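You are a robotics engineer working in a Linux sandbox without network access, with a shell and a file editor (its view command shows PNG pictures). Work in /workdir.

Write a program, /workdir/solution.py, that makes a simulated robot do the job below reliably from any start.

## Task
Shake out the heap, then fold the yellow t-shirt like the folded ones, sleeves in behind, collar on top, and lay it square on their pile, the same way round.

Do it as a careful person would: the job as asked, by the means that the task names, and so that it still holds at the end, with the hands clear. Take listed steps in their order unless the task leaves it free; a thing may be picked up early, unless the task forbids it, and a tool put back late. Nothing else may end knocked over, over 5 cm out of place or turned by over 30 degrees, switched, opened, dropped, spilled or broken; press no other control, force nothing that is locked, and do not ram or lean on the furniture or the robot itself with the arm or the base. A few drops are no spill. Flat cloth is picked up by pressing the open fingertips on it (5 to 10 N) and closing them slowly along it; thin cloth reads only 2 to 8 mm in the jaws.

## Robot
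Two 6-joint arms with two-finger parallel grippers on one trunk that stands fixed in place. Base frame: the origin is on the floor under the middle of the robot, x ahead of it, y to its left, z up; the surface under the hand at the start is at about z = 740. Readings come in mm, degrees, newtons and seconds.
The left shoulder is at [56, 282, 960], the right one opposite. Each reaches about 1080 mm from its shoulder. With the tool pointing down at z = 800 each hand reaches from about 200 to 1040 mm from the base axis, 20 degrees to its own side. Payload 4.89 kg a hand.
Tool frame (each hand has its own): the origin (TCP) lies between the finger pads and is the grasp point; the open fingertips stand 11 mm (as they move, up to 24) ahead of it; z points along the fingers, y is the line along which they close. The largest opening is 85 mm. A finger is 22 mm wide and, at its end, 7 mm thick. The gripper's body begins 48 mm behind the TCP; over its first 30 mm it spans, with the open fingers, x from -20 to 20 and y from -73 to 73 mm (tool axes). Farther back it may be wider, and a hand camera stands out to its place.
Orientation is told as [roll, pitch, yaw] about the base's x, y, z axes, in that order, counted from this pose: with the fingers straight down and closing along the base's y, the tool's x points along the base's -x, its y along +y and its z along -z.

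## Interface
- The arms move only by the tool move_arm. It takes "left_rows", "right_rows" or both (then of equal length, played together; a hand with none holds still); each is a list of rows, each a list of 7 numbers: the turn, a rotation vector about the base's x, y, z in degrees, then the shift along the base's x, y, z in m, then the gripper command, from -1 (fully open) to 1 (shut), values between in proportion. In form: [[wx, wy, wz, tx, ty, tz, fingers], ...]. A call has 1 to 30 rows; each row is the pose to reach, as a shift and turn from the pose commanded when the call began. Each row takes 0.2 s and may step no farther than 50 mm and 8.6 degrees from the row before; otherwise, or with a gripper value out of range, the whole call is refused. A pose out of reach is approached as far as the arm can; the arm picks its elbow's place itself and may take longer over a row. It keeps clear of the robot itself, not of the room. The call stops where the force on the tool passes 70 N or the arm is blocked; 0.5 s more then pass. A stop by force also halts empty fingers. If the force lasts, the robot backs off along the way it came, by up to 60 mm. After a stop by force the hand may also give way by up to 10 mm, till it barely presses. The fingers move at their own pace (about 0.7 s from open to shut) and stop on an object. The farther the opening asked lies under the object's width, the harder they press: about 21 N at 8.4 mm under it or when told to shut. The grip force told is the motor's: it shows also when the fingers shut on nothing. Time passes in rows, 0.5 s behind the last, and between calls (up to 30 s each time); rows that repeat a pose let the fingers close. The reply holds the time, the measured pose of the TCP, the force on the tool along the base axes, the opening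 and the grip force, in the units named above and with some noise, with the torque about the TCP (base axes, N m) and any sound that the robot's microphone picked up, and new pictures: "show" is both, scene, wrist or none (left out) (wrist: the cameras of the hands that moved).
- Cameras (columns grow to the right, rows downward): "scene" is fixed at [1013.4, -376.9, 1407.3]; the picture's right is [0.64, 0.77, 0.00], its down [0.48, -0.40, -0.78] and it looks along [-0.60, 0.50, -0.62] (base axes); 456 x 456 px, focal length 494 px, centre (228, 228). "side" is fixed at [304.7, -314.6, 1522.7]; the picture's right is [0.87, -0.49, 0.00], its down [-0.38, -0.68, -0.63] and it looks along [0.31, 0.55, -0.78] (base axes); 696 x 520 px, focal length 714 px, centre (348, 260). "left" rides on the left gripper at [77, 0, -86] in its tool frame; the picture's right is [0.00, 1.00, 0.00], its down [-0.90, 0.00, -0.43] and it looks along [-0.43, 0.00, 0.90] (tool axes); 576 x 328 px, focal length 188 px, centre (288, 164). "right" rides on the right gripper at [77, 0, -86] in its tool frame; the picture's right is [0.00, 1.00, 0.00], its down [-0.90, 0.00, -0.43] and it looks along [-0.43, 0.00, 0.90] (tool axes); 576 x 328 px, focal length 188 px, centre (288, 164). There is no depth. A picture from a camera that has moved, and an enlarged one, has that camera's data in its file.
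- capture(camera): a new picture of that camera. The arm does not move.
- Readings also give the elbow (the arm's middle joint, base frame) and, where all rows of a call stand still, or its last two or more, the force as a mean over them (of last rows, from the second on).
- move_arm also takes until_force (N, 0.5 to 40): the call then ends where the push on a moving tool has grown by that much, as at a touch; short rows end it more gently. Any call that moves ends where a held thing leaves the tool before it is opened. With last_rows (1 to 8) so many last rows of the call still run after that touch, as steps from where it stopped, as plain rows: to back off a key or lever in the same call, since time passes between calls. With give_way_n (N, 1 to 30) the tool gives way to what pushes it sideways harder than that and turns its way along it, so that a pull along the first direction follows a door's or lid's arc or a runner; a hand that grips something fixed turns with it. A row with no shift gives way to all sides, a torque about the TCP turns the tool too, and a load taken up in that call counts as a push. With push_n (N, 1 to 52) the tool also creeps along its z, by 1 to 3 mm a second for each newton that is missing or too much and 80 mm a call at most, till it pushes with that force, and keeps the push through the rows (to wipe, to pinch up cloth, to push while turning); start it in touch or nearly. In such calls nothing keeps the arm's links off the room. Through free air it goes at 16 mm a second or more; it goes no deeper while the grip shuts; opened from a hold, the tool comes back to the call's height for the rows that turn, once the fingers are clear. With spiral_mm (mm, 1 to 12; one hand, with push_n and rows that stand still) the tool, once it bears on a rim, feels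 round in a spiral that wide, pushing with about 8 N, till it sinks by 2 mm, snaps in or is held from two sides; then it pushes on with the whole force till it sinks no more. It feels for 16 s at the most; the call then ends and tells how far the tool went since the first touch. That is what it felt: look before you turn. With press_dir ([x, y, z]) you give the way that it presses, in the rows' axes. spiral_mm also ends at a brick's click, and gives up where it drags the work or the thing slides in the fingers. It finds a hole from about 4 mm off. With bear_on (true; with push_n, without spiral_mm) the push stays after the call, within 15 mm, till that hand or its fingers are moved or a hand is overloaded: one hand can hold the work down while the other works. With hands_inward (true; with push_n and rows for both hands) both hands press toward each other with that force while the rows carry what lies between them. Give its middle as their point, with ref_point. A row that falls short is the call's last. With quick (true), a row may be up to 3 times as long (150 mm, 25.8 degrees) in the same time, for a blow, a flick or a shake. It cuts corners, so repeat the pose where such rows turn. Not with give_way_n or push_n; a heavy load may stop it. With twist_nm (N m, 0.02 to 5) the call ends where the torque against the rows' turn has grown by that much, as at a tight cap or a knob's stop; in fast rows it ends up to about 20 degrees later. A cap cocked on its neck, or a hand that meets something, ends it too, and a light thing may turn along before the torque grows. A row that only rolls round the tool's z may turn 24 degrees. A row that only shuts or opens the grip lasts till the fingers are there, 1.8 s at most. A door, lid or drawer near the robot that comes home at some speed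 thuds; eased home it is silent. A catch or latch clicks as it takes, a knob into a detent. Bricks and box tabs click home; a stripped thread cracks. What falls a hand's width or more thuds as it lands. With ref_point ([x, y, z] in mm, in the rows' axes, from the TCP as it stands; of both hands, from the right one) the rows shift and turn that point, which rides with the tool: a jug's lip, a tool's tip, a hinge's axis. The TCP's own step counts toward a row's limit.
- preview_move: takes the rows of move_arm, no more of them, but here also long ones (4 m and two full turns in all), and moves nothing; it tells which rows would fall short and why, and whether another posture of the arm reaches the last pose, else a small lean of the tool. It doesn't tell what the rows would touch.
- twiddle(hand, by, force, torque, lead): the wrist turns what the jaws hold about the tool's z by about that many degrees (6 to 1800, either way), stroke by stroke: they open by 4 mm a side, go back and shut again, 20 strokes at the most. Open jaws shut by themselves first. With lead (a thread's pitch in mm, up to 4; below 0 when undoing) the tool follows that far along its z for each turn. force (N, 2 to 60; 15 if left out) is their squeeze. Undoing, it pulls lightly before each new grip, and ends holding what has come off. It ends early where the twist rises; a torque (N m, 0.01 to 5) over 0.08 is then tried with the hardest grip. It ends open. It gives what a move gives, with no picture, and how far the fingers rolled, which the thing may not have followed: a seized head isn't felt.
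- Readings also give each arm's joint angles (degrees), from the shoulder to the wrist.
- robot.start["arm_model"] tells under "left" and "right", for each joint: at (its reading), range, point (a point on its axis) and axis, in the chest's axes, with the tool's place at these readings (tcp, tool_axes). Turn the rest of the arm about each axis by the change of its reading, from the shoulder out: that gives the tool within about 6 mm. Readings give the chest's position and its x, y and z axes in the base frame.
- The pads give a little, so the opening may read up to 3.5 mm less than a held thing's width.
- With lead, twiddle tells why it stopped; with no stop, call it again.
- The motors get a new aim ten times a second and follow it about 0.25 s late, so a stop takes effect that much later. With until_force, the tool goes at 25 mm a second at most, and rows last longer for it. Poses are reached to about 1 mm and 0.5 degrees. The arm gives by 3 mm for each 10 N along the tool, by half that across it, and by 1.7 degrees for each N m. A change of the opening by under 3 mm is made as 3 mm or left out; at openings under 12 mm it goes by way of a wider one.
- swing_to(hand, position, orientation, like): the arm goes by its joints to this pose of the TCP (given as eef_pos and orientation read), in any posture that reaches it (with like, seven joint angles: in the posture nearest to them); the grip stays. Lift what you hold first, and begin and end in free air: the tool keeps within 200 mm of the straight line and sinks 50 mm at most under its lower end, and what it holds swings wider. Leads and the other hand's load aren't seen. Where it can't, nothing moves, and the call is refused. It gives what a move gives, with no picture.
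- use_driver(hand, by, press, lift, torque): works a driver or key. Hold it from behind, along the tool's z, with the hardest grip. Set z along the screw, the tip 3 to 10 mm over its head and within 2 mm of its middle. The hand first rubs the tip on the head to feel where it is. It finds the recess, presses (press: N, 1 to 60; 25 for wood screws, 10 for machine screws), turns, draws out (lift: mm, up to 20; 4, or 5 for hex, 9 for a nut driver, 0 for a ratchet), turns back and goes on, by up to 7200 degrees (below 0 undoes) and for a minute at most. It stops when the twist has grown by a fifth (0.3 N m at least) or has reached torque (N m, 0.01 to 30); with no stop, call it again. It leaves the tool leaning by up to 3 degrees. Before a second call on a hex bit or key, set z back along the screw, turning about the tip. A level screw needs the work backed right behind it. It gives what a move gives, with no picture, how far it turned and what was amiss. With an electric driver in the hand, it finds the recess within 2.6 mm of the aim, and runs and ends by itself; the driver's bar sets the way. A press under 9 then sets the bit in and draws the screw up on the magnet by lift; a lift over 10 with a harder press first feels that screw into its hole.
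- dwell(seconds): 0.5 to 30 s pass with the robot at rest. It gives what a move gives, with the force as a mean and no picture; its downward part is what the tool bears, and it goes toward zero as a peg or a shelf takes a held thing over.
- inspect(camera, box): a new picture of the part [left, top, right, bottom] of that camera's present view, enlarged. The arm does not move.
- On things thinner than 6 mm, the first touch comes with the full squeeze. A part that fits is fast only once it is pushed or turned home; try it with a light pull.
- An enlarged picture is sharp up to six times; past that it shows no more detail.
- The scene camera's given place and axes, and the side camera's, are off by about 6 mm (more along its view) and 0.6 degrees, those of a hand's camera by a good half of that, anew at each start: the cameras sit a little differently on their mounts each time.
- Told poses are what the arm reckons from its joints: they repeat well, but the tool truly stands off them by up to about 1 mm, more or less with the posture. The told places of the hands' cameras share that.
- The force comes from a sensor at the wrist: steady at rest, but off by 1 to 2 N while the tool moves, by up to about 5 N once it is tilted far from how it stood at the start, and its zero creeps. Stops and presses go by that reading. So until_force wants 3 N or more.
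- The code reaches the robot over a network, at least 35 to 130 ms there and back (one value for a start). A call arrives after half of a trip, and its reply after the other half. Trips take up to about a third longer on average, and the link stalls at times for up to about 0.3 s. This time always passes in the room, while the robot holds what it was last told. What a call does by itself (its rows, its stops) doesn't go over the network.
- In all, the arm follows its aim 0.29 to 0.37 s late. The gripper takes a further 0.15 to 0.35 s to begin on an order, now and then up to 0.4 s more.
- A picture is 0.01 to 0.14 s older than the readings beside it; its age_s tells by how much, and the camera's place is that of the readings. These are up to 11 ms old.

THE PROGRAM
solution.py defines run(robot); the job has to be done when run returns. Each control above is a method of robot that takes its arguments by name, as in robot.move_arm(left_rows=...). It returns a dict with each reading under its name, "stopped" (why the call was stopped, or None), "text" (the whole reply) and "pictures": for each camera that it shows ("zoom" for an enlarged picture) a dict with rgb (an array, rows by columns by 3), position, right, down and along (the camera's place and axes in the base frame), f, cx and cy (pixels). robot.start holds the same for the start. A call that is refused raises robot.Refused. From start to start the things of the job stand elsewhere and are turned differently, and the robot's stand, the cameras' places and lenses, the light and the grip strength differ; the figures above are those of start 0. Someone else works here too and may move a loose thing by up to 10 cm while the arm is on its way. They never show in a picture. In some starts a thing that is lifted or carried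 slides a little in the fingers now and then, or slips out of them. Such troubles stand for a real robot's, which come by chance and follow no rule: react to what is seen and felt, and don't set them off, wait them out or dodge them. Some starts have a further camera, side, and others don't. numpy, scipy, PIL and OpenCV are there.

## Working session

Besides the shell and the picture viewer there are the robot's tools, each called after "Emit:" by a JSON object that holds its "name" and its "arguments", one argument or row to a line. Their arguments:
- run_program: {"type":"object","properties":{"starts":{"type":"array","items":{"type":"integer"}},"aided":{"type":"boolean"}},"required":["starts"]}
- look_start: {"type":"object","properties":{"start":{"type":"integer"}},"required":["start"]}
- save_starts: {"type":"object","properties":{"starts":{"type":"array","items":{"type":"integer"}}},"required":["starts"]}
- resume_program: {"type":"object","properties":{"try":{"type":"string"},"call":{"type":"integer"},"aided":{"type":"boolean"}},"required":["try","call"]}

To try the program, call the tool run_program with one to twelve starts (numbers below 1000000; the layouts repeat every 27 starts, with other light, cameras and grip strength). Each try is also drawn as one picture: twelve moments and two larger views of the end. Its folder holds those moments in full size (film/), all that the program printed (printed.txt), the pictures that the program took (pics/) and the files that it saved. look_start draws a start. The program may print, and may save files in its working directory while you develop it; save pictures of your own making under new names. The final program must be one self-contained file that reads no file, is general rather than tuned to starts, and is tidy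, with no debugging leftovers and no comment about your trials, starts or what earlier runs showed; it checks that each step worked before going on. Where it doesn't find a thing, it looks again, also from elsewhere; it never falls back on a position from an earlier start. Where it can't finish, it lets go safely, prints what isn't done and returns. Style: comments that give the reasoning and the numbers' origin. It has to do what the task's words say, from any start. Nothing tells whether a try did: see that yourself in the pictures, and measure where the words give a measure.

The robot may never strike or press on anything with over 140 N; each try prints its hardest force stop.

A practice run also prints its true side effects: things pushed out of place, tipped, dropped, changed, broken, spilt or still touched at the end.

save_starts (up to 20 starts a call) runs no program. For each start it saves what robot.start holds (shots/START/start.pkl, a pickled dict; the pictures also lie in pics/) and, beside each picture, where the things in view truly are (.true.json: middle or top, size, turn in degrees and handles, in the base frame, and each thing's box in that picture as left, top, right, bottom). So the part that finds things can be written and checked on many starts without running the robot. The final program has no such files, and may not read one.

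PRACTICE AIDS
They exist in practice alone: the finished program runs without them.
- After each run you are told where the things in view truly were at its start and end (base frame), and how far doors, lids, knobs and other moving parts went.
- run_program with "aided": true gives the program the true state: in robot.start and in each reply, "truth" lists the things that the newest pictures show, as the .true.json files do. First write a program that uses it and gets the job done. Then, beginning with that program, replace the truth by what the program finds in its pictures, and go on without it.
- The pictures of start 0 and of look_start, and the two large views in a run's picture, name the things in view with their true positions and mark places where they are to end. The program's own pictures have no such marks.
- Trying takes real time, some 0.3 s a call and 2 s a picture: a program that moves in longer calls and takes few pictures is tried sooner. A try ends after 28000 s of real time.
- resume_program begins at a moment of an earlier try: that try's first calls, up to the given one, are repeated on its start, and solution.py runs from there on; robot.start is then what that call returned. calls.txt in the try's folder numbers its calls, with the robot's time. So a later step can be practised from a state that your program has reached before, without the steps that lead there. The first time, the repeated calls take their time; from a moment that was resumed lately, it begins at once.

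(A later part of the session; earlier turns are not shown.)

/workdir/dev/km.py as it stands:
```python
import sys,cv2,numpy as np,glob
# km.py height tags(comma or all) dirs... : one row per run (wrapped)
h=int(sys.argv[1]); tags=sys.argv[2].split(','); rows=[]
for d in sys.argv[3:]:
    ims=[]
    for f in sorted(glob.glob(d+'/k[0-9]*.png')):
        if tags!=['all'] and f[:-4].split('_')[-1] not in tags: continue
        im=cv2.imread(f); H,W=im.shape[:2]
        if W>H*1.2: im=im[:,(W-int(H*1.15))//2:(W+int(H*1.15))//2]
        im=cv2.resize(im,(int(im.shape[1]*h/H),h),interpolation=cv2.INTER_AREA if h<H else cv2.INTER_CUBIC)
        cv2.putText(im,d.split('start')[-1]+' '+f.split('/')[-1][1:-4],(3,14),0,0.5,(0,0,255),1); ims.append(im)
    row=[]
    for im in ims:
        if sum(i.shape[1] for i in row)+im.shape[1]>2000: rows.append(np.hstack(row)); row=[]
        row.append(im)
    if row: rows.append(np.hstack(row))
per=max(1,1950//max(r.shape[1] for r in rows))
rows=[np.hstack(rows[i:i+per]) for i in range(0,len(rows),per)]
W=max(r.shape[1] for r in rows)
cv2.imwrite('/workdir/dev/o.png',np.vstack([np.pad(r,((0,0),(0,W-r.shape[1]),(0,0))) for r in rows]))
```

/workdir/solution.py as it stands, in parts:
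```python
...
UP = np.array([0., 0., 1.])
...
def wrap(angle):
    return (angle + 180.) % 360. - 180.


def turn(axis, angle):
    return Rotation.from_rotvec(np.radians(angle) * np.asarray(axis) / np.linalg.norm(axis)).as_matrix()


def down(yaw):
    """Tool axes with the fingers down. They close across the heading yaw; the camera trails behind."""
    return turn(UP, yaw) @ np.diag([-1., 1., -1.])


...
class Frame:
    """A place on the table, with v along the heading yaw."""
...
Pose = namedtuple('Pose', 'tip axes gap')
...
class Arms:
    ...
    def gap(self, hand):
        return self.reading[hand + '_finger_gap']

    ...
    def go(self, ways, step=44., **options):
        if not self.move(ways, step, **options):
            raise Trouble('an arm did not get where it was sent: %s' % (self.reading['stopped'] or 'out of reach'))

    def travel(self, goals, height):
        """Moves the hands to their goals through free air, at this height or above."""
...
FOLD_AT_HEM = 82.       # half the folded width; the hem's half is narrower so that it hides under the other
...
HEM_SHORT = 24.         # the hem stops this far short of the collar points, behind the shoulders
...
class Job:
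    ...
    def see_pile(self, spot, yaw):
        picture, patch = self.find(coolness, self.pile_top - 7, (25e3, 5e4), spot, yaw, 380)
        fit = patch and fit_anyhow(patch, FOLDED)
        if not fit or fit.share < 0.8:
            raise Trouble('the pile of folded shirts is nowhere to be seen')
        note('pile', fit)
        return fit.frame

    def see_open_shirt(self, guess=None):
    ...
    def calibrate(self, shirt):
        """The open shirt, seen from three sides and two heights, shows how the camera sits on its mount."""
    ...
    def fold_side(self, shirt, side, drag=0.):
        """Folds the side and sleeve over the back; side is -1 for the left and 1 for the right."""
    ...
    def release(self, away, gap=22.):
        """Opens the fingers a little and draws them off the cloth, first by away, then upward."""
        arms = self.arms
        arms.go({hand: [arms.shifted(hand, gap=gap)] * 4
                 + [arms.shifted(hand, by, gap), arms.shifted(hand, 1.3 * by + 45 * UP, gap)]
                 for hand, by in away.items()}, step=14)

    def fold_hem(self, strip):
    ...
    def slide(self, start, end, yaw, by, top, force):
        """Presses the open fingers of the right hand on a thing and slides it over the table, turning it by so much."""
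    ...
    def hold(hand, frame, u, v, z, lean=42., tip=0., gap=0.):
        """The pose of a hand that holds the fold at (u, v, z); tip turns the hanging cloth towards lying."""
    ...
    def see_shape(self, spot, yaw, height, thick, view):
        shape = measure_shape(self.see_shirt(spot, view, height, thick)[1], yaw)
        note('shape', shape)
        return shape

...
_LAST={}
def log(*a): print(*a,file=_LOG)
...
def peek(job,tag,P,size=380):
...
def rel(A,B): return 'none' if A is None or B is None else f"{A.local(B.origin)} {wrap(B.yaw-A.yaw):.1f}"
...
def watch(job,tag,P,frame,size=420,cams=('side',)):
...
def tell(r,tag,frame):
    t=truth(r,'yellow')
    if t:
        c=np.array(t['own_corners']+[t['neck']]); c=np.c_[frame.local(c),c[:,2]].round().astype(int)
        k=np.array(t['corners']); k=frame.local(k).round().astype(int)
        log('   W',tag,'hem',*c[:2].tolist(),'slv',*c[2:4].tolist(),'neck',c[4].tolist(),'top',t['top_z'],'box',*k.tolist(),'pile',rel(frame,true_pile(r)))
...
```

```bash
cd /workdir && for s in 3 18; do tail -22 runs/016_start$s/log.txt | cut -c1-230 | grep -v '^   T'; echo; done; python3 dev/km.py 480 twisted,pile runs/016_start3 runs/016_start7
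```

```text
  [ 343r  88.0s] n=8 ok=True  | r tip [662.5 117.7 770.5] miss 0.8 F [-0.3  0.  -0.6] g 85.2/0.1 sf -17
  [ 362r  90.2s] n=12 ok=False {'until_force': 4} | r tip [662.7 117.8 750.4] miss 25.4 F [-0.9 -0.1  1.6] g 85.2/1.3 sf -105
  [ 428r  95.3s] n=22 ok=True  | r tip [638.7  68.9 750.8] miss 0.5 F [-0.2  0.5  0.7] g 85.2/1.2 sf -108
  [ 440r  96.5s] n=2 ok=True  | r tip [638.6  68.5 799.6] miss 1.0 F [-0.6 -0.2 -1.1] g 85.2/0.1 sf -150
  [ 444r 100.2s] n=15 ok=True  | l tip [430.3 329.7 949.6] miss 0.6 F [0.1 0.2 0.1] g 85.2/0.0 sf -450 | r tip [ 804.2 -378.6 1022.5] miss 0.8 F [-0.7  0.5 -0.1] g 85.2/0.1 sf -95
# pile (frame=F(796.5,-370.3,48.8) share=1.00 cover=1.00 error=1.05)
# near 0.00
  [ 449r 104.0s] n=14 ok=True  | l tip [430.1 330.  949.7] miss 0.4 F [-0.3  0.1 -0.1] g 85.2/0.0 sf -450 | r tip [651.9  54.6 982.8] miss 0.5 F [-0.3 -0.5 -0.9] g 85.2/0.0 sf -95
# shape (frame=F(711.7,148.3,-131.7) length=234.61 widths=[191.2 193.7] bulge=1.24)
  [ 454r 106.8s] n=10 ok=True  | l tip [668.2 186.1 810.2] miss 0.8 F [-0.9  0.   0.9] g 54.7/0.1 sf -414 | r tip [761.  104.2 802.9] miss 0.9 F [-0.6 -0.4 -0.3] g 54.7/0.1 sf -30
  [ 462r 108.2s] n=3 ok=True  | l tip [668.4 186.2 766.2] miss 0.9 F [-0.9 -0.3  1.5] g 54.7/0.0 sf -410 | r tip [760.6 104.2 758.4] miss 0.4 F [-0.4  0.3 -0.1] g 55.2/0.1 sf -33
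  [ 501r 111.4s] n=12 ok=True {'push_n': 6, 'press_dir': [0, 0, -1]} | l tip [649.5 165.9 760.2] miss 5.2 F [0.  0.3 3.2] g 3.1/29.0 sf -410 | r tip [743.2  84.3 748.8] miss 9.3 F [0.7 1.4 5.4] g 8.4/6.4 sf -36
  [ 536r 114.3s] n=11 ok=True  | l tip [ 548.7   52.4 1002.5] miss 0.9 F [ 0.1 -0.6  0.1] g 2.9/29.1 sf -421 | r tip [640.8 -31.1 992.7] miss 3.5 F [-0.7  0.3 -1. ] g 4.8/33.2 sf -62
  [ 578r 118.8s] n=14 ok=True  | l tip [ 841.6 -227.1 1008.6] miss 0.8 F [-0.9 -0.8  1. ] g 2.9/28.3 sf -67 | r tip [ 938.3 -307.2 1000.6] miss 1.3 F [-1.7 -0.3 -1.6] g 4.8/33.6 sf -6
  [ 632r 123.2s] n=18 ok=True  | l tip [ 687.4 -400.6  799.5] miss 1.2 F [0.6 0.4 1.8] g 2.9/27.2 sf -46 | r tip [ 789.4 -478.1  793.3] miss 0.8 F [-2.8 -0.8 -2.9] g 4.3/32.5 sf -32
  [ 654r 127.9s] n=12 ok=True  | l tip [ 648.6 -444.4  850.9] miss 1.0 F [-1.  -0.6  0.5] g 23.5/0.0 sf -35 | r tip [ 750.7 -523.7  844.7] miss 1.4 F [-2.8 -0.9 -3.4] g 24.5/0.1 sf -289
  [ 660r 133.1s] n=22 ok=True  | l tip [430.5 329.1 950.3] miss 1.1 F [-0.3  0.3  0.2] g 85.2/0.1 sf -35 | r tip [ 805.4 -379.7 1022.6] miss 1.4 F [-0.5 -0.2 -0.4] g 85.2/0.0 sf -94
# shape (frame=F(729.6,-449.4,50.4) length=226.26 widths=[185.5 214.5] bulge=2.34)

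  [ 374r  93.6s] n=8 ok=True  | r tip [595.3  23.2 769.9] miss 0.2 F [ 1.  -0.3 -0.1] g 85.3/0.0 sf -118
  [ 396r  95.8s] n=12 ok=False {'until_force': 4} | r tip [595.5  22.9 750.7] miss 25.7 F [-0.1  0.2  2.9] g 85.3/0.1 sf -218
  [ 476r 100.9s] n=22 ok=True  | r tip [571.2 -24.9 750.4] miss 0.7 F [0.6 0.7 3.3] g 85.3/0.5 sf -222
  [ 488r 102.0s] n=2 ok=True  | r tip [571.6 -25.9 799.4] miss 1.4 F [ 0.1 -0.4 -0.3] g 85.3/0.1 sf -263
  [ 493r 106.3s] n=17 ok=True  | l tip [429.9 330.1 950.3] miss 0.3 F [-0.2 -0.3  0.3] g 85.3/0.1 sf -450 | r tip [ 884.3 -511.8 1021.7] miss 1.4 F [ 0.  -0.4  0.6] g 85.3/0.0 sf -18
# pile (frame=F(875.8,-504.6,55.2) share=1.00 cover=1.00 error=0.91)
# near 135.00
  [ 497r 108.9s] n=8 ok=True  | r tip [ 876.  -504.7  798.2] miss 1.2 F [ 0.1 -0.4  0.6] g 85.3/0.1 sf -17
  [ 500r 111.0s] n=12 ok=False {'until_force': 8} | r tip [ 875.5 -504.8  779.9] miss 27.9 F [ 0.8 -0.6  0.9] g 85.3/0.1 sf -89
  [ 508r 114.7s] n=15 ok=True  | r tip [ 780.5 -396.2  779.8] miss 0.8 F [ 0.5 -0.9  0.9] g 85.3/0.0 sf -98
  [ 510r 115.9s] n=2 ok=True  | r tip [ 780.5 -396.2  829.4] miss 0.9 F [-0.1  0.1 -0.5] g 85.3/0.0 sf -183
# top 779.87
  [ 513r 117.8s] n=6 ok=True  | l tip [430.  329.9 950.2] miss 0.2 F [-0.5  0.   0. ] g 85.3/0.1 sf -450 | r tip [ 797.  -410.  1023.3] miss 0.6 F [ 0.3 -0.4  0. ] g 85.3/0.1 sf -104
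  [ 516r 119.8s] n=6 ok=True  | l tip [430.  330.  950.2] miss 0.2 F [0.1 0.2 0.1] g 85.3/0.0 sf -450 | r tip [ 841.4 -469.  1092.6] miss 0.9 F [ 0.1 -0.4 -0.4] g 85.3/0.0 sf -29
# pile (frame=F(845.9,-468.0,56.4) share=1.00 cover=1.00 error=1.41)
  [ 521r 123.6s] n=14 ok=True  | l tip [430.  330.1 949.2] miss 0.8 F [-0.4  0.3  0.2] g 85.3/0.2 sf -450 | r tip [584.1 -39.4 982.8] miss 0.4 F [ 0.5 -0.5 -0.4] g 85.3/0.0 sf -29
# shape (frame=F(641.8,50.5,-133.0) length=235.35 widths=[185.2 194.5] bulge=0.89)
  [ 526r 126.6s] n=10 ok=True  | l tip [599.4  89.3 809.9] miss 0.7 F [0.8 0.7 2.3] g 55.1/0.1 sf -440 | r tip [689.9   4.9 801.6] miss 0.5 F [0.  0.1 0.4] g 54.8/0.2 sf -146
  [ 533r 128.0s] n=3 ok=True  | l tip [599.5  89.5 765.7] miss 0.4 F [0.9 0.7 2.7] g 55.1/0.1 sf -435 | r tip [690.1   5.  758. ] miss 0.4 F [ 0.4 -0.3  0.6] g 54.8/0.0 sf -149
  [ 568r 131.1s] n=12 ok=True {'push_n': 6, 'press_dir': [0, 0, -1]} | l tip [580.4  69.1 758.9] miss 6.5 F [1.  0.5 2.6] g 0.0/6.6 sf -435 | r tip [672.3 -14.4 749.3] miss 8.8 F [0.7 1.5 5.3] g 7.2/18.8 sf -152
```

View /workdir/dev/o.png

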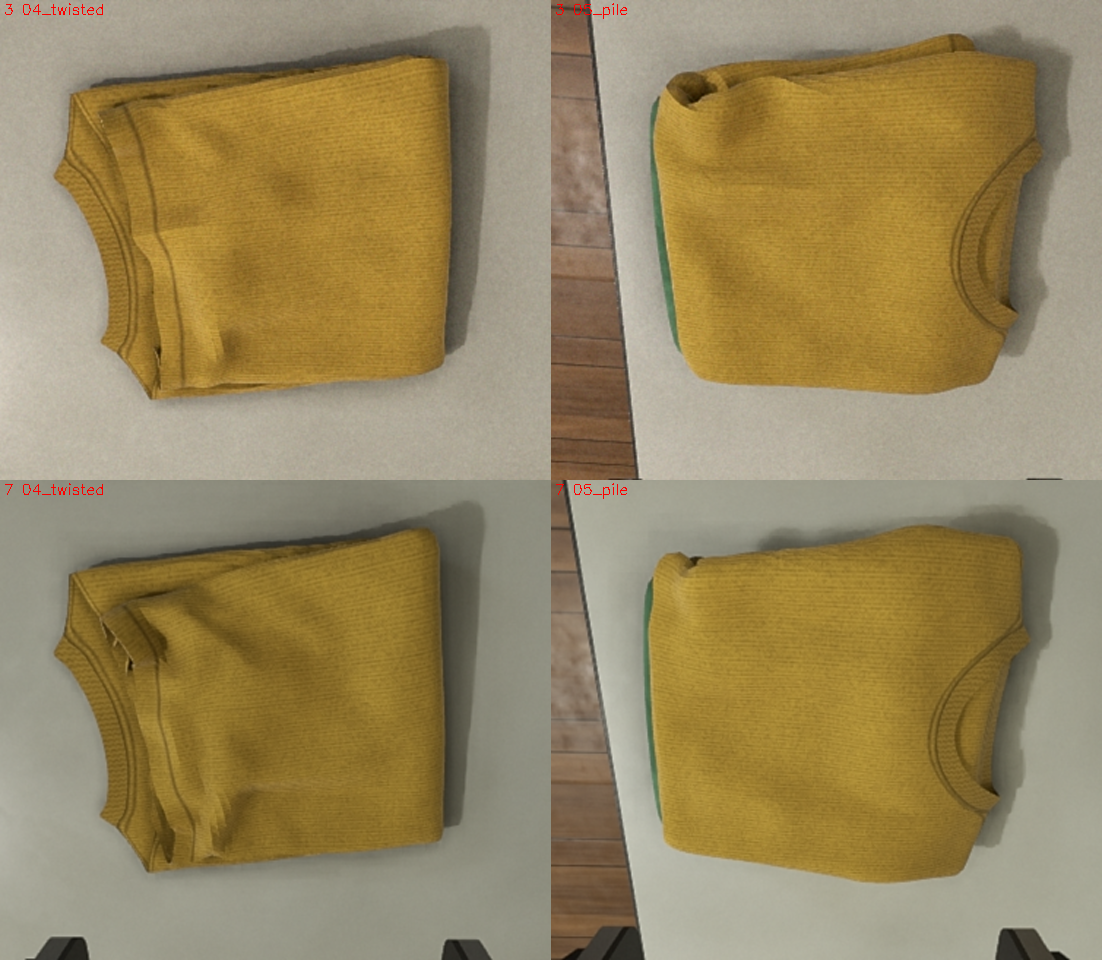

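```bash
cd /workdir && cat > dev/src/t3.py <<'E'
import os,re
def start_no():
    m=re.search(r'start(\d+)',os.getcwd()); return int(m.group(1)) if m else None
VARS=[dict(m='B1',short=10,depth=42,hem=82,push=8,tilt=0),
      dict(m='B1',short=10,depth=42,hem=74,push=8,tilt=0),
      dict(m='B1',short=10,depth=42,hem=74,push=6,tilt=10),
      dict(m='B1',short=24,depth=55,hem=78,push=8,tilt=0),
      dict(m='B2',short=10,depth=36,hem=82,push=8,tilt=0,apart=60),
      dict(m='B2',short=10,depth=36,hem=82,push=7,tilt=10,apart=60),
      dict(m='B2',short=0,depth=30,hem=82,push=8,tilt=0,apart=55),
      dict(m='B2',short=10,depth=46,hem=80,push=8,tilt=0,apart=45),
      ]
def pinch2(self,grips,gap,push):
    def poses(gaps, lift=0.):
        return {hand: [Pose(pose.tip + outward * now / 2 + lift * UP, pose.axes, now) for now in gaps]
                for hand, (pose, outward) in grips.items()}
    self.arms.travel({hand: way[0] for hand, way in poses([gap], 50).items()}, self.table + 70)
    self.arms.go(poses([gap], 6), step=20)
    self.arms.go(poses([gap] * 4 + list(np.linspace(gap, 0, 9)[1:]) + [0, 0], 6), push_n=push, press_dir=[0, 0, -1])
    return all(self.arms.gap(hand) > 1.8 for hand in grips)
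def run(robot):
    global FOLD_AT_HEM,HEM_SHORT
    n=start_no(); log('cwd',os.getcwd())
    V=VARS[(n//27-1)%len(VARS)] if n is not None else VARS[int(abs(robot.start['pictures']['scene']['position'][0])*10)%len(VARS)]
    log('# V',V); FOLD_AT_HEM=V['hem']; HEM_SHORT=V['short']
    self=Job(robot); self.pile_top=780.
    shirt = self.see_open_shirt().frame
    self.calibrate(shirt)
    pile = self.see_pile(None, 0.)
    shirt = self.see_open_shirt(shirt).frame
    shirt = self.fold_side(shirt, -1, 0)
    shirt = self.fold_side(shirt, 1)
    strip = self.see_shape(shirt(0, 225), shirt.yaw, 380, 6, shirt.yaw + 90)
    peek(self, 'strip', shirt(0, 225, 750), 300)
    frame = self.fold_hem(strip)
    bundle = self.see_shape(frame(0, 335), frame.yaw, 340, 10, frame.yaw)
    peek(self, 'bundle', frame(0, 335, 750), 300)
    middle = bundle.frame(0, 105)
    if V['m']=='B2':
        goal = middle - 50 * bundle.frame.v + 20 * bundle.frame.u
        self.slide(middle, goal, bundle.frame.yaw, -180, self.table + 15, 4)
        bundle = self.see_shape(goal, bundle.frame.yaw - 175, 340, 10, bundle.frame.yaw - 90)
        us={'left':-V['apart'],'right':V['apart']}
    else:
        goal = middle - 90 * bundle.frame.v + 40 * bundle.frame.u
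        self.slide(middle, goal, bundle.frame.yaw, 0, self.table + 15, 4)
        bundle = self.see_shape(goal, bundle.frame.yaw, 340, 10, bundle.frame.yaw + 90)
        us={'right':0.}
    edge=Frame(bundle.frame(0,bundle.length),bundle.frame.yaw+180); d=V['depth']; T=V['tilt']
    out=turn(edge.u,T)@(-edge.v)
    if out[2]>0: T=-T; out=turn(edge.u,T)@(-edge.v)
    def tilted(p): return p._replace(axes=turn(edge.u,T)@p.axes)
    ok=pinch2(self,{h:(tilted(self.hold(h,edge,u,d,self.table+10)),out) for h,u in us.items()},d+22,V['push'])
    log('# pinched',ok); watch(self,'pinched',edge(0,60,760),edge,320,cams=('scene',))
    R=bundle.length-d-8
    self.arms.go({h:[self.hold(h,edge,u,d+(R-25)*(1-np.cos(a)),self.table+6+(R+75)*np.sin(a)) for a in np.linspace(0,np.pi/2,12)[1:]] for h,u in us.items()})
    watch(self,'up',edge(0,R,900),edge,cams=('scene',))
    top=self.pile_top; end=110-d
    if V['m']=='B1':
        a=edge(0,d+R-25); b=pile(0,-100); y0=edge.yaw-90; y0=wrap(y0); y1=wrap(pile.yaw-90)
        self.arms.go({'right':[Pose(a+p*(b-a)+(self.table+R+81)*UP,down(y0+p*(y1-y0)),0) for p in np.linspace(0,1,24)[1:]]})
    else:
        self.arms.go({h:[self.hold(h,pile,u,-100,self.table+R+81,56)] for h,u in us.items()},step=30)
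    self.arms.go({h:[self.hold(h,pile,u,-100,top+R+20,56)]*3 for h,u in us.items()},step=15)
    watch(self,'hang',pile(0,-100,880),pile,cams=('scene',))
    way=[(end-(end+104)*(1-np.sin(a)),12+(R-2)*np.cos(a)) for a in np.linspace(0,np.pi/2,16)]
    self.arms.go({h:[self.hold(h,pile,u,v,top+z,56) for v,z in way] for h,u in us.items()},step=22)
    watch(self,'laid',pile(0,0,800),pile,cams=('scene',))
    self.release({h: 30 * pile.v + 3 * UP for h in us}, 24)
    laid = self.see_shape(pile.origin, pile.yaw, 380, self.pile_top + 10 - self.table, pile.yaw - 90)
    peek(self, 'pile', pile(0, 0, 790), 300)
    tell(_LAST['r'],'end',pile); log('# laid rel',rel(pile,laid.frame))
E
cat dev/src/{a_base,b_vision,c_job,z_dbg,t3}.py > solution.py; python3 -c "import ast;ast.parse(open('solution.py').read())"
```

```text
(no output)
```

Emit:
{"name": "run_program", "arguments": {
  "starts": [30,57,84,111,138,165,192,219],
  "aided": true
}}

```text
start 30: the program crashed; ended at 39 s after 21 calls; force stops 0; side effects: kid tee is still touched; picture: runs/018_start30/film.png
truly, at the start (base frame, mm): yellow t-shirt middle [643.0, 23.0, 742.0], its own corners (two of the hem, then the upper outer ends) [[591.0, -257.0, 742.0], [361.0, -16.0, 742.0], [552.0, 285.0, 743.0], [900.0, -80.0, 743.0]], the middle of its top edge [790.0, 163.0, 742.0], 100% lying open; folded green t-shirt middle [796.0, -370.0, 771.0], turned -42.0 degrees; folded blue t-shirt middle [809.0, -365.0, 750.0], turned -44.0 degrees
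truly, at the end (base frame, mm): yellow t-shirt middle [661.0, 1.0, 744.0], its own corners (two of the hem, then the upper outer ends) [[587.0, -255.0, 742.0], [466.0, -124.0, 760.0], [729.0, 94.0, 762.0], [896.0, -77.0, 742.0]], the middle of its top edge [783.0, 165.0, 742.0], 78% lying open; folded green t-shirt middle [796.0, -370.0, 771.0], turned -42.0 degrees; folded blue t-shirt middle [809.0, -365.0, 750.0], turned -44.0 degrees
Traceback (most recent call last):
  File "solution.py", line 756, in run
    shirt = self.fold_side(shirt, -1, 0)
  File "solution.py", line 515, in fold_side
    self.release({hand: -30 * side * shirt.u + 18 * UP for hand in HANDS})
    ~~~~~~~~~~~~^^^^^^^^^^^^^^^^^^^^^^^^^^^^^^^^^^^^^^^^^^^^^^^^^^^^^^^^^^
  File "solution.py", line 521, in release
    arms.go({hand: [arms.shifted(hand, gap=gap)] * 4
    ~~~~~~~^^^^^^^^^^^^^^^^^^^^^^^^^^^^^^^^^^^^^^^^^
  File "solution.py", line 165, in go
    raise Trouble('an arm did not get where it was sent: %s' % (self.reading['stopped'] or 'out of reach'))
<run_path>.Trouble: an arm did not get where it was sent: out of reach

start 57: the program crashed; ended at 43 s after 23 calls; force stops 0; side effects: kid tee is still touched; picture: runs/018_start57/film.png
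truly, at the start (base frame, mm): yellow t-shirt middle [643.0, 23.0, 742.0], its own corners (two of the hem, then the upper outer ends) [[591.0, -257.0, 742.0], [361.0, -16.0, 742.0], [552.0, 285.0, 743.0], [900.0, -80.0, 743.0]], the middle of its top edge [790.0, 163.0, 742.0], 100% lying open; folded green t-shirt middle [796.0, -370.0, 771.0], turned -42.0 degrees; folded blue t-shirt middle [809.0, -365.0, 750.0], turned -44.0 degrees
truly, at the end (base frame, mm): yellow t-shirt middle [663.0, -2.0, 744.0], its own corners (two of the hem, then the upper outer ends) [[590.0, -258.0, 742.0], [476.0, -131.0, 756.0], [727.0, 97.0, 760.0], [898.0, -77.0, 742.0]], the middle of its top edge [782.0, 164.0, 742.0], 77% lying open; folded green t-shirt middle [796.0, -370.0, 771.0], turned -42.0 degrees; folded blue t-shirt middle [809.0, -365.0, 750.0], turned -44.0 degrees
Traceback (most recent call last):
  File "solution.py", line 756, in run
    shirt = self.fold_side(shirt, -1, 0)
  File "solution.py", line 515, in fold_side
    self.release({hand: -30 * side * shirt.u + 18 * UP for hand in HANDS})
    ~~~~~~~~~~~~^^^^^^^^^^^^^^^^^^^^^^^^^^^^^^^^^^^^^^^^^^^^^^^^^^^^^^^^^^
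  File "solution.py", line 521, in release
    arms.go({hand: [arms.shifted(hand, gap=gap)] * 4
    ~~~~~~~^^^^^^^^^^^^^^^^^^^^^^^^^^^^^^^^^^^^^^^^^
  File "solution.py", line 165, in go
    raise Trouble('an arm did not get where it was sent: %s' % (self.reading['stopped'] or 'out of reach'))
<run_path>.Trouble: an arm did not get where it was sent: out of reach

start 84: the program crashed; ended at 38 s after 21 calls; force stops 0; side effects: kid tee is still touched; picture: runs/018_start84/film.png
truly, at the start (base frame, mm): yellow t-shirt middle [643.0, 23.0, 742.0], its own corners (two of the hem, then the upper outer ends) [[591.0, -257.0, 742.0], [361.0, -16.0, 742.0], [552.0, 285.0, 743.0], [900.0, -80.0, 743.0]], the middle of its top edge [790.0, 163.0, 742.0], 100% lying open; folded green t-shirt middle [796.0, -370.0, 771.0], turned -42.0 degrees; folded blue t-shirt middle [809.0, -365.0, 750.0], turned -44.0 degrees
truly, at the end (base frame, mm): yellow t-shirt middle [663.0, -2.0, 744.0], its own corners (two of the hem, then the upper outer ends) [[588.0, -258.0, 742.0], [473.0, -122.0, 759.0], [734.0, 98.0, 763.0], [896.0, -79.0, 742.0]], the middle of its top edge [783.0, 163.0, 742.0], 77% lying open; folded green t-shirt middle [796.0, -370.0, 771.0], turned -42.0 degrees; folded blue t-shirt middle [809.0, -365.0, 750.0], turned -44.0 degrees
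Traceback (most recent call last):
  File "solution.py", line 756, in run
    shirt = self.fold_side(shirt, -1, 0)
  File "solution.py", line 515, in fold_side
    self.release({hand: -30 * side * shirt.u + 18 * UP for hand in HANDS})
    ~~~~~~~~~~~~^^^^^^^^^^^^^^^^^^^^^^^^^^^^^^^^^^^^^^^^^^^^^^^^^^^^^^^^^^
  File "solution.py", line 521, in release
    arms.go({hand: [arms.shifted(hand, gap=gap)] * 4
    ~~~~~~~^^^^^^^^^^^^^^^^^^^^^^^^^^^^^^^^^^^^^^^^^
  File "solution.py", line 165, in go
    raise Trouble('an arm did not get where it was sent: %s' % (self.reading['stopped'] or 'out of reach'))
<run_path>.Trouble: an arm did not get where it was sent: out of reach

start 111: the program crashed; ended at 41 s after 21 calls; force stops 0; side effects: kid tee is still touched; picture: runs/018_start111/film.png
truly, at the start (base frame, mm): yellow t-shirt middle [643.0, 23.0, 742.0], its own corners (two of the hem, then the upper outer ends) [[591.0, -257.0, 742.0], [361.0, -16.0, 742.0], [552.0, 285.0, 743.0], [900.0, -80.0, 743.0]], the middle of its top edge [790.0, 163.0, 742.0], 100% lying open; folded green t-shirt middle [796.0, -370.0, 771.0], turned -42.0 degrees; folded blue t-shirt middle [809.0, -365.0, 750.0], turned -44.0 degrees
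truly, at the end (base frame, mm): yellow t-shirt middle [663.0, -1.0, 745.0], its own corners (two of the hem, then the upper outer ends) [[587.0, -257.0, 742.0], [468.0, -120.0, 759.0], [726.0, 97.0, 762.0], [897.0, -79.0, 742.0]], the middle of its top edge [785.0, 161.0, 742.0], 78% lying open; folded green t-shirt middle [796.0, -370.0, 771.0], turned -42.0 degrees; folded blue t-shirt middle [809.0, -365.0, 750.0], turned -44.0 degrees
Traceback (most recent call last):
  File "solution.py", line 756, in run
    shirt = self.fold_side(shirt, -1, 0)
  File "solution.py", line 515, in fold_side
    self.release({hand: -30 * side * shirt.u + 18 * UP for hand in HANDS})
    ~~~~~~~~~~~~^^^^^^^^^^^^^^^^^^^^^^^^^^^^^^^^^^^^^^^^^^^^^^^^^^^^^^^^^^
  File "solution.py", line 521, in release
    arms.go({hand: [arms.shifted(hand, gap=gap)] * 4
    ~~~~~~~^^^^^^^^^^^^^^^^^^^^^^^^^^^^^^^^^^^^^^^^^
  File "solution.py", line 165, in go
    raise Trouble('an arm did not get where it was sent: %s' % (self.reading['stopped'] or 'out of reach'))
<run_path>.Trouble: an arm did not get where it was sent: out of reach

start 138: the program crashed; ended at 38 s after 19 calls; force stops 0; side effects: kid tee is still touched; picture: runs/018_start138/film.png
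truly, at the start (base frame, mm): yellow t-shirt middle [643.0, 23.0, 742.0], its own corners (two of the hem, then the upper outer ends) [[591.0, -257.0, 742.0], [361.0, -16.0, 742.0], [552.0, 285.0, 743.0], [900.0, -80.0, 743.0]], the middle of its top edge [790.0, 163.0, 742.0], 100% lying open; folded green t-shirt middle [796.0, -370.0, 771.0], turned -42.0 degrees; folded blue t-shirt middle [809.0, -365.0, 750.0], turned -44.0 degrees
truly, at the end (base frame, mm): yellow t-shirt middle [661.0, 2.0, 745.0], its own corners (two of the hem, then the upper outer ends) [[587.0, -256.0, 742.0], [466.0, -125.0, 759.0], [725.0, 96.0, 761.0], [896.0, -77.0, 742.0]], the middle of its top edge [783.0, 165.0, 742.0], 78% lying open; draining tray middle [608.0, 120.0, 406.0], turned -45.0 degrees; folded green t-shirt middle [796.0, -370.0, 771.0], turned -42.0 degrees; folded blue t-shirt middle [809.0, -365.0, 750.0], turned -44.0 degrees
Traceback (most recent call last):
  File "solution.py", line 756, in run
    shirt = self.fold_side(shirt, -1, 0)
  File "solution.py", line 515, in fold_side
    self.release({hand: -30 * side * shirt.u + 18 * UP for hand in HANDS})
    ~~~~~~~~~~~~^^^^^^^^^^^^^^^^^^^^^^^^^^^^^^^^^^^^^^^^^^^^^^^^^^^^^^^^^^
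  File "solution.py", line 521, in release
    arms.go({hand: [arms.shifted(hand, gap=gap)] * 4
    ~~~~~~~^^^^^^^^^^^^^^^^^^^^^^^^^^^^^^^^^^^^^^^^^
  File "solution.py", line 165, in go
    raise Trouble('an arm did not get where it was sent: %s' % (self.reading['stopped'] or 'out of reach'))
<run_path>.Trouble: an arm did not get where it was sent: out of reach

start 165: the program crashed; ended at 40 s after 21 calls; force stops 0; side effects: kid tee is still touched; picture: runs/018_start165/film.png
truly, at the start (base frame, mm): yellow t-shirt middle [643.0, 23.0, 742.0], its own corners (two of the hem, then the upper outer ends) [[591.0, -257.0, 742.0], [361.0, -16.0, 742.0], [552.0, 285.0, 743.0], [900.0, -80.0, 743.0]], the middle of its top edge [790.0, 163.0, 742.0], 100% lying open; folded green t-shirt middle [796.0, -370.0, 771.0], turned -42.0 degrees; folded blue t-shirt middle [809.0, -365.0, 750.0], turned -44.0 degrees
truly, at the end (base frame, mm): yellow t-shirt middle [661.0, 0.0, 744.0], its own corners (two of the hem, then the upper outer ends) [[586.0, -257.0, 742.0], [466.0, -126.0, 759.0], [729.0, 91.0, 764.0], [896.0, -80.0, 742.0]], the middle of its top edge [784.0, 162.0, 742.0], 78% lying open; folded green t-shirt middle [796.0, -370.0, 771.0], turned -42.0 degrees; folded blue t-shirt middle [809.0, -365.0, 750.0], turned -44.0 degrees
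Traceback (most recent call last):
  File "solution.py", line 756, in run
    shirt = self.fold_side(shirt, -1, 0)
  File "solution.py", line 515, in fold_side
    self.release({hand: -30 * side * shirt.u + 18 * UP for hand in HANDS})
    ~~~~~~~~~~~~^^^^^^^^^^^^^^^^^^^^^^^^^^^^^^^^^^^^^^^^^^^^^^^^^^^^^^^^^^
  File "solution.py", line 521, in release
    arms.go({hand: [arms.shifted(hand, gap=gap)] * 4
    ~~~~~~~^^^^^^^^^^^^^^^^^^^^^^^^^^^^^^^^^^^^^^^^^
  File "solution.py", line 165, in go
    raise Trouble('an arm did not get where it was sent: %s' % (self.reading['stopped'] or 'out of reach'))
<run_path>.Trouble: an arm did not get where it was sent: out of reach

start 192: the program crashed; ended at 39 s after 21 calls; force stops 0; side effects: kid tee is still touched; picture: runs/018_start192/film.png
truly, at the start (base frame, mm): yellow t-shirt middle [643.0, 23.0, 742.0], its own corners (two of the hem, then the upper outer ends) [[591.0, -257.0, 742.0], [361.0, -16.0, 742.0], [552.0, 285.0, 743.0], [900.0, -80.0, 743.0]], the middle of its top edge [790.0, 163.0, 742.0], 100% lying open; folded green t-shirt middle [796.0, -370.0, 771.0], turned -42.0 degrees; folded blue t-shirt middle [809.0, -365.0, 750.0], turned -44.0 degrees
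truly, at the end (base frame, mm): yellow t-shirt middle [662.0, 1.0, 744.0], its own corners (two of the hem, then the upper outer ends) [[590.0, -258.0, 742.0], [462.0, -113.0, 759.0], [731.0, 92.0, 768.0], [898.0, -77.0, 742.0]], the middle of its top edge [785.0, 163.0, 742.0], 79% lying open; folded green t-shirt middle [796.0, -370.0, 771.0], turned -42.0 degrees; folded blue t-shirt middle [809.0, -365.0, 750.0], turned -44.0 degrees
Traceback (most recent call last):
  File "solution.py", line 756, in run
    shirt = self.fold_side(shirt, -1, 0)
  File "solution.py", line 515, in fold_side
    self.release({hand: -30 * side * shirt.u + 18 * UP for hand in HANDS})
    ~~~~~~~~~~~~^^^^^^^^^^^^^^^^^^^^^^^^^^^^^^^^^^^^^^^^^^^^^^^^^^^^^^^^^^
  File "solution.py", line 521, in release
    arms.go({hand: [arms.shifted(hand, gap=gap)] * 4
    ~~~~~~~^^^^^^^^^^^^^^^^^^^^^^^^^^^^^^^^^^^^^^^^^
  File "solution.py", line 165, in go
    raise Trouble('an arm did not get where it was sent: %s' % (self.reading['stopped'] or 'out of reach'))
<run_path>.Trouble: an arm did not get where it was sent: out of reach

start 219: the program crashed; ended at 40 s after 21 calls; force stops 0; side effects: kid tee is still touched; picture: runs/018_start219/film.png
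truly, at the start (base frame, mm): yellow t-shirt middle [643.0, 23.0, 742.0], its own corners (two of the hem, then the upper outer ends) [[591.0, -257.0, 742.0], [361.0, -16.0, 742.0], [552.0, 285.0, 743.0], [900.0, -80.0, 743.0]], the middle of its top edge [790.0, 163.0, 742.0], 100% lying open; folded green t-shirt middle [796.0, -370.0, 771.0], turned -42.0 degrees; folded blue t-shirt middle [809.0, -365.0, 750.0], turned -44.0 degrees
truly, at the end (base frame, mm): yellow t-shirt middle [662.0, 0.0, 744.0], its own corners (two of the hem, then the upper outer ends) [[588.0, -257.0, 742.0], [470.0, -126.0, 763.0], [736.0, 92.0, 761.0], [897.0, -78.0, 742.0]], the middle of its top edge [784.0, 163.0, 742.0], 78% lying open; folded green t-shirt middle [796.0, -370.0, 771.0], turned -42.0 degrees; folded blue t-shirt middle [809.0, -365.0, 750.0], turned -44.0 degrees
Traceback (most recent call last):
  File "solution.py", line 756, in run
    shirt = self.fold_side(shirt, -1, 0)
  File "solution.py", line 515, in fold_side
    self.release({hand: -30 * side * shirt.u + 18 * UP for hand in HANDS})
    ~~~~~~~~~~~~^^^^^^^^^^^^^^^^^^^^^^^^^^^^^^^^^^^^^^^^^^^^^^^^^^^^^^^^^^
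  File "solution.py", line 521, in release
    arms.go({hand: [arms.shifted(hand, gap=gap)] * 4
    ~~~~~~~^^^^^^^^^^^^^^^^^^^^^^^^^^^^^^^^^^^^^^^^^
  File "solution.py", line 165, in go
    raise Trouble('an arm did not get where it was sent: %s' % (self.reading['stopped'] or 'out of reach'))
<run_path>.Trouble: an arm did not get where it was sent: out of reach
```

```bash
cd /workdir && head -2 runs/018_start30/log.txt; tail -5 runs/018_start30/log.txt | cut -c1-330; echo; sed -n 10,20p runs/016_start3/log.txt | cut -c1-250
```

```text
cwd /workdir/runs/018_start30
# V {'m': 'B1', 'short': 10, 'depth': 42, 'hem': 82, 'push': 8, 'tilt': 0}
  [  27r  30.5s] n=3 ok=True  | r tip [384.2  -5.1 746.5] miss 0.7 F [-0.3  0.1  0.8] g 40.8/0.1 sf -386 | l tip [549.2 261.4 745.8] miss 0.7 F [ 0.1 -0.7  0.2] g 39.6/0.2 sf -399
  [  49r  33.6s] n=12 ok=True {'push_n': 6, 'press_dir': [0, 0, -1]} | r tip [397.1 -19.4 742. ] miss 4.1 F [-1.4  1.2  6.1] g 4.4/8.1 sf -391 | l tip [563.1 247.2 741.8] miss 4.3 F [-2.4  1.   7.5] g 3.2/40.0 sf -386
  [  81r  37.1s] n=14 ok=True  | r tip [469.5 -95.  753. ] miss 2.0 F [-0.7  1.   2.7] g 4.4/6.6 sf -343 | l tip [718.7  81.2 751.9] miss 3.1 F [0.5 0.5 0.9] g 2.8/39.9 sf 14
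  [  97r  39.3s] n=11 ok=False  | l tip [719.1  80.7 753.4] miss 79.9 F [0.2 1.3 1.2] g 22.0/0.0 sf 60 | r tip [ 476.5 -103.1  758.7] miss 70.5 F [-0.7  1.2  2. ] g 22.4/0.1 sf -314
      >> ['left hand out of reach, approached as far as the arm can: row 5 (row 5: joint 3 at its end (1 is at the shoulder); short by 11.0 mm and 0.0 degrees)']

  [  26r  21.6s] n=6 ok=True  | l tip [430.3 330.3 949.7] miss 0.5 F [-0.1 -0.2  0.1] g 85.2/0.1 sf -449 | r tip [ 793.4 -372.1 1092.5] miss 1.2 F [-0.1 -0.2 -0.4] g 85.2/0.1 sf -71
# pile (frame=F(795.3,-370.7,48.8) share=1.00 cover=1.00 error=1.18)
  [  29r  25.0s] n=12 ok=True  | l tip [430.  330.8 949.6] miss 0.9 F [0.  0.1 0.3] g 85.2/0.0 sf -450 | r tip [ 631.3    9.6 1183.3] miss 0.4 F [-0.4 -0.1 -0.5] g 85.2/0.1 sf -36
# shirt (frame=F(474.7,-137.2,43.5) share=1.00 cover=1.00 error=1.56) True
  [  34r  28.7s] n=14 ok=True  | r tip [384.3  -6.  790. ] miss 0.6 F [-0.4 -0.1 -0.2] g 39.6/0.2 sf -34 | l tip [548.4 260.7 790.6] miss 0.9 F [0.1 0.  0.7] g 40.1/0.0 sf -390
  [  37r  30.1s] n=3 ok=True  | r tip [384.3  -6.1 746. ] miss 0.8 F [-0.9  0.1 -0.3] g 39.6/0.1 sf -386 | l tip [548.7 260.6 746.3] miss 0.7 F [-0.1  0.5  0.5] g 40.1/0.0 sf -399
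  [  70r  33.9s] n=12 ok=True {'push_n': 6, 'press_dir': [0, 0, -1]} | r tip [398.2 -20.  741.8] miss 4.2 F [-1.9  0.8  5.2] g 2.9/5.7 sf -391 | l tip [563.3 246.6 743.3] miss 2.8 F [ 0.6 -1.3  4.9] g 3.1/34.0 sf -385
  [  86r  35.5s] n=4 ok=True  | r tip [359.4  18.7 745.7] miss 2.7 F [-0.1 -1.  -0.2] g 2.4/5.4 sf -384 | l tip [523.8 285.9 745.3] miss 3.0 F [0.3 0.  0.3] g 3.1/33.5 sf -385
  [ 112r  39.1s] n=14 ok=True  | r tip [431.8 -56.  752.7] miss 2.3 F [-1.8  1.1 -1. ] g 2.4/5.8 sf -364 | l tip [680.9 120.9 753. ] miss 2.2 F [0.2 0.4 1.2] g 3.1/33.9 sf -39
  [ 125r  42.4s] n=11 ok=True  | l tip [707.5  92.5 820.4] miss 3.2 F [-0.2  0.3  0.5] g 22.1/0.0 sf 7 | r tip [458.5 -84.6 821.4] miss 2.1 F [-2.5  0.7 -1.8] g 21.6/0.0 sf -338
  [ 129r  45.8s] n=12 ok=True  | l tip [428.6 329.6 947.1] miss 3.3 F [ 0.4 -0.1  0.4] g 85.2/0.0 sf 13 | r tip [ 588.8   46.7 1180.3] miss 2.9 F [-0.4 -0.6 -1. ] g 85.2/0.1 sf -43
```

```bash
cd /workdir && python3 - <<'E'
s=open('dev/src/t3.py').read()
s=s.replace("    shirt = self.fold_side(shirt, -1, 0)\n","    shirt = self.fold_side(shirt, -1, 65)\n")
s=s.replace("def run(robot):\n","def run(robot):\n    try: run_(robot)\n    except Exception as e:\n        import traceback; log(traceback.format_exc()); print('EXC',repr(e)[:100])\ndef run_(robot):\n")
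open('dev/src/t3.py','w').write(s)
E
cat dev/src/{a_base,b_vision,c_job,z_dbg,t3}.py > solution.py; python3 -c "import ast;ast.parse(open('solution.py').read())"
```

```text
(no output)
```

Emit:
{"name": "run_program", "arguments": {
  "starts": [30,57,84,111,138,165,192,219],
  "aided": true
}}

```text
start 30: the program ran to its end; ended at 124 s after 66 calls; force stops 0; side effects: none; picture: runs/019_start30/film.png
truly, at the start (base frame, mm): yellow t-shirt middle [643.0, 23.0, 742.0], its own corners (two of the hem, then the upper outer ends) [[591.0, -257.0, 742.0], [361.0, -16.0, 742.0], [552.0, 285.0, 743.0], [900.0, -80.0, 743.0]], the middle of its top edge [790.0, 163.0, 742.0], 100% lying open; folded green t-shirt middle [796.0, -370.0, 771.0], turned -42.0 degrees; folded blue t-shirt middle [809.0, -365.0, 750.0], turned -44.0 degrees
truly, at the end (base frame, mm): yellow t-shirt middle [615.0, 32.0, 751.0], its own corners (two of the hem, then the upper outer ends) [[697.0, 81.0, 745.0], [667.0, 115.0, 744.0], [647.0, 28.0, 753.0], [621.0, 73.0, 761.0]], the middle of its top edge [700.0, 110.0, 742.0], 28% lying open; folded green t-shirt middle [796.0, -370.0, 771.0], turned -42.0 degrees

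start 57: the program ran to its end; ended at 129 s after 70 calls; force stops 0; side effects: none; picture: runs/019_start57/film.png
truly, at the start (base frame, mm): yellow t-shirt middle [643.0, 23.0, 742.0], its own corners (two of the hem, then the upper outer ends) [[591.0, -257.0, 742.0], [361.0, -16.0, 742.0], [552.0, 285.0, 743.0], [900.0, -80.0, 743.0]], the middle of its top edge [790.0, 163.0, 742.0], 100% lying open; folded green t-shirt middle [796.0, -370.0, 771.0], turned -42.0 degrees; folded blue t-shirt middle [809.0, -365.0, 750.0], turned -44.0 degrees
truly, at the end (base frame, mm): yellow t-shirt middle [712.0, -321.0, 777.0], its own corners (two of the hem, then the upper outer ends) [[732.0, -391.0, 839.0], [732.0, -392.0, 843.0], [701.0, -253.0, 755.0], [639.0, -288.0, 759.0]], the middle of its top edge [641.0, -194.0, 742.0], 31% lying open; folded green t-shirt middle [796.0, -370.0, 771.0], turned -42.0 degrees; folded blue t-shirt middle [809.0, -365.0, 750.0], turned -44.0 degrees

start 84: the program ran to its end; ended at 77 s after 37 calls; force stops 0; side effects: none; picture: runs/019_start84/film.png
truly, at the start (base frame, mm): yellow t-shirt middle [643.0, 23.0, 742.0], its own corners (two of the hem, then the upper outer ends) [[591.0, -257.0, 742.0], [361.0, -16.0, 742.0], [552.0, 285.0, 743.0], [900.0, -80.0, 743.0]], the middle of its top edge [790.0, 163.0, 742.0], 100% lying open; folded green t-shirt middle [796.0, -370.0, 771.0], turned -42.0 degrees; folded blue t-shirt middle [809.0, -365.0, 750.0], turned -44.0 degrees
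truly, at the end (base frame, mm): yellow t-shirt middle [652.0, 124.0, 752.0], its own corners (two of the hem, then the upper outer ends) [[719.0, 183.0, 743.0], [708.0, 210.0, 744.0], [684.0, 121.0, 756.0], [657.0, 170.0, 758.0]], the middle of its top edge [734.0, 204.0, 742.0], 27% lying open
EXC Trouble('an arm did not get where it was sent: out of reach')

start 111: the program ran to its end; ended at 126 s after 67 calls; force stops 0; side effects: none; picture: runs/019_start111/film.png
truly, at the start (base frame, mm): yellow t-shirt middle [643.0, 23.0, 742.0], its own corners (two of the hem, then the upper outer ends) [[591.0, -257.0, 742.0], [361.0, -16.0, 742.0], [552.0, 285.0, 743.0], [900.0, -80.0, 743.0]], the middle of its top edge [790.0, 163.0, 742.0], 100% lying open; folded green t-shirt middle [796.0, -370.0, 771.0], turned -42.0 degrees; folded blue t-shirt middle [809.0, -365.0, 750.0], turned -44.0 degrees
truly, at the end (base frame, mm): yellow t-shirt middle [717.0, -312.0, 775.0], its own corners (two of the hem, then the upper outer ends) [[847.0, -349.0, 795.0], [795.0, -400.0, 783.0], [707.0, -252.0, 757.0], [655.0, -255.0, 762.0]], the middle of its top edge [664.0, -169.0, 742.0], 32% lying open; folded green t-shirt middle [796.0, -370.0, 771.0], turned -42.0 degrees; folded blue t-shirt middle [809.0, -365.0, 750.0], turned -44.0 degrees

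start 138: the program ran to its end; ended at 130 s after 64 calls; force stops 0; side effects: none; picture: runs/019_start138/film.png
truly, at the start (base frame, mm): yellow t-shirt middle [643.0, 23.0, 742.0], its own corners (two of the hem, then the upper outer ends) [[591.0, -257.0, 742.0], [361.0, -16.0, 742.0], [552.0, 285.0, 743.0], [900.0, -80.0, 743.0]], the middle of its top edge [790.0, 163.0, 742.0], 100% lying open; folded green t-shirt middle [796.0, -370.0, 771.0], turned -42.0 degrees; folded blue t-shirt middle [809.0, -365.0, 750.0], turned -44.0 degrees
truly, at the end (base frame, mm): yellow t-shirt middle [630.0, 72.0, 751.0], its own corners (two of the hem, then the upper outer ends) [[553.0, 13.0, 745.0], [586.0, -15.0, 744.0], [595.0, 71.0, 755.0], [632.0, 28.0, 757.0]], the middle of its top edge [556.0, -16.0, 742.0], 29% lying open; folded green t-shirt middle [796.0, -370.0, 771.0], turned -42.0 degrees

start 165: the program ran to its end; ended at 129 s after 66 calls; force stops 0; side effects: none; picture: runs/019_start165/film.png
truly, at the start (base frame, mm): yellow t-shirt middle [643.0, 23.0, 742.0], its own corners (two of the hem, then the upper outer ends) [[591.0, -257.0, 742.0], [361.0, -16.0, 742.0], [552.0, 285.0, 743.0], [900.0, -80.0, 743.0]], the middle of its top edge [790.0, 163.0, 742.0], 100% lying open; folded green t-shirt middle [796.0, -370.0, 771.0], turned -42.0 degrees; folded blue t-shirt middle [809.0, -365.0, 750.0], turned -44.0 degrees
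truly, at the end (base frame, mm): yellow t-shirt middle [762.0, -343.0, 787.0], its own corners (two of the hem, then the upper outer ends) [[718.0, -279.0, 772.0], [774.0, -168.0, 750.0], [749.0, -372.0, 817.0], [655.0, -418.0, 749.0]], the middle of its top edge [856.0, -347.0, 822.0], 33% lying open; folded green t-shirt middle [796.0, -370.0, 771.0], turned -42.0 degrees; folded blue t-shirt middle [809.0, -365.0, 750.0], turned -44.0 degrees

start 192: the program ran to its end; ended at 131 s after 68 calls; force stops 0; side effects: none; picture: runs/019_start192/film.png
truly, at the start (base frame, mm): yellow t-shirt middle [643.0, 23.0, 742.0], its own corners (two of the hem, then the upper outer ends) [[591.0, -257.0, 742.0], [361.0, -16.0, 742.0], [552.0, 285.0, 743.0], [900.0, -80.0, 743.0]], the middle of its top edge [790.0, 163.0, 742.0], 100% lying open; folded green t-shirt middle [796.0, -370.0, 771.0], turned -42.0 degrees; folded blue t-shirt middle [809.0, -365.0, 750.0], turned -44.0 degrees
truly, at the end (base frame, mm): yellow t-shirt middle [674.0, -264.0, 764.0], its own corners (two of the hem, then the upper outer ends) [[732.0, -297.0, 807.0], [631.0, -370.0, 782.0], [616.0, -194.0, 751.0], [681.0, -177.0, 754.0]], the middle of its top edge [601.0, -154.0, 742.0], 33% lying open; folded green t-shirt middle [796.0, -370.0, 771.0], turned -42.0 degrees

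start 219: the program ran to its end; ended at 129 s after 66 calls; force stops 0; side effects: none; picture: runs/019_start219/film.png
truly, at the start (base frame, mm): yellow t-shirt middle [643.0, 23.0, 742.0], its own corners (two of the hem, then the upper outer ends) [[591.0, -257.0, 742.0], [361.0, -16.0, 742.0], [552.0, 285.0, 743.0], [900.0, -80.0, 743.0]], the middle of its top edge [790.0, 163.0, 742.0], 100% lying open; folded green t-shirt middle [796.0, -370.0, 771.0], turned -42.0 degrees; folded blue t-shirt middle [809.0, -365.0, 750.0], turned -44.0 degrees
truly, at the end (base frame, mm): yellow t-shirt middle [740.0, -327.0, 781.0], its own corners (two of the hem, then the upper outer ends) [[816.0, -301.0, 795.0], [865.0, -343.0, 804.0], [711.0, -275.0, 762.0], [667.0, -299.0, 761.0]], the middle of its top edge [640.0, -228.0, 742.0], 34% lying open; folded green t-shirt middle [796.0, -370.0, 771.0], turned -42.0 degrees; folded blue t-shirt middle [809.0, -365.0, 750.0], turned -44.0 degrees
```

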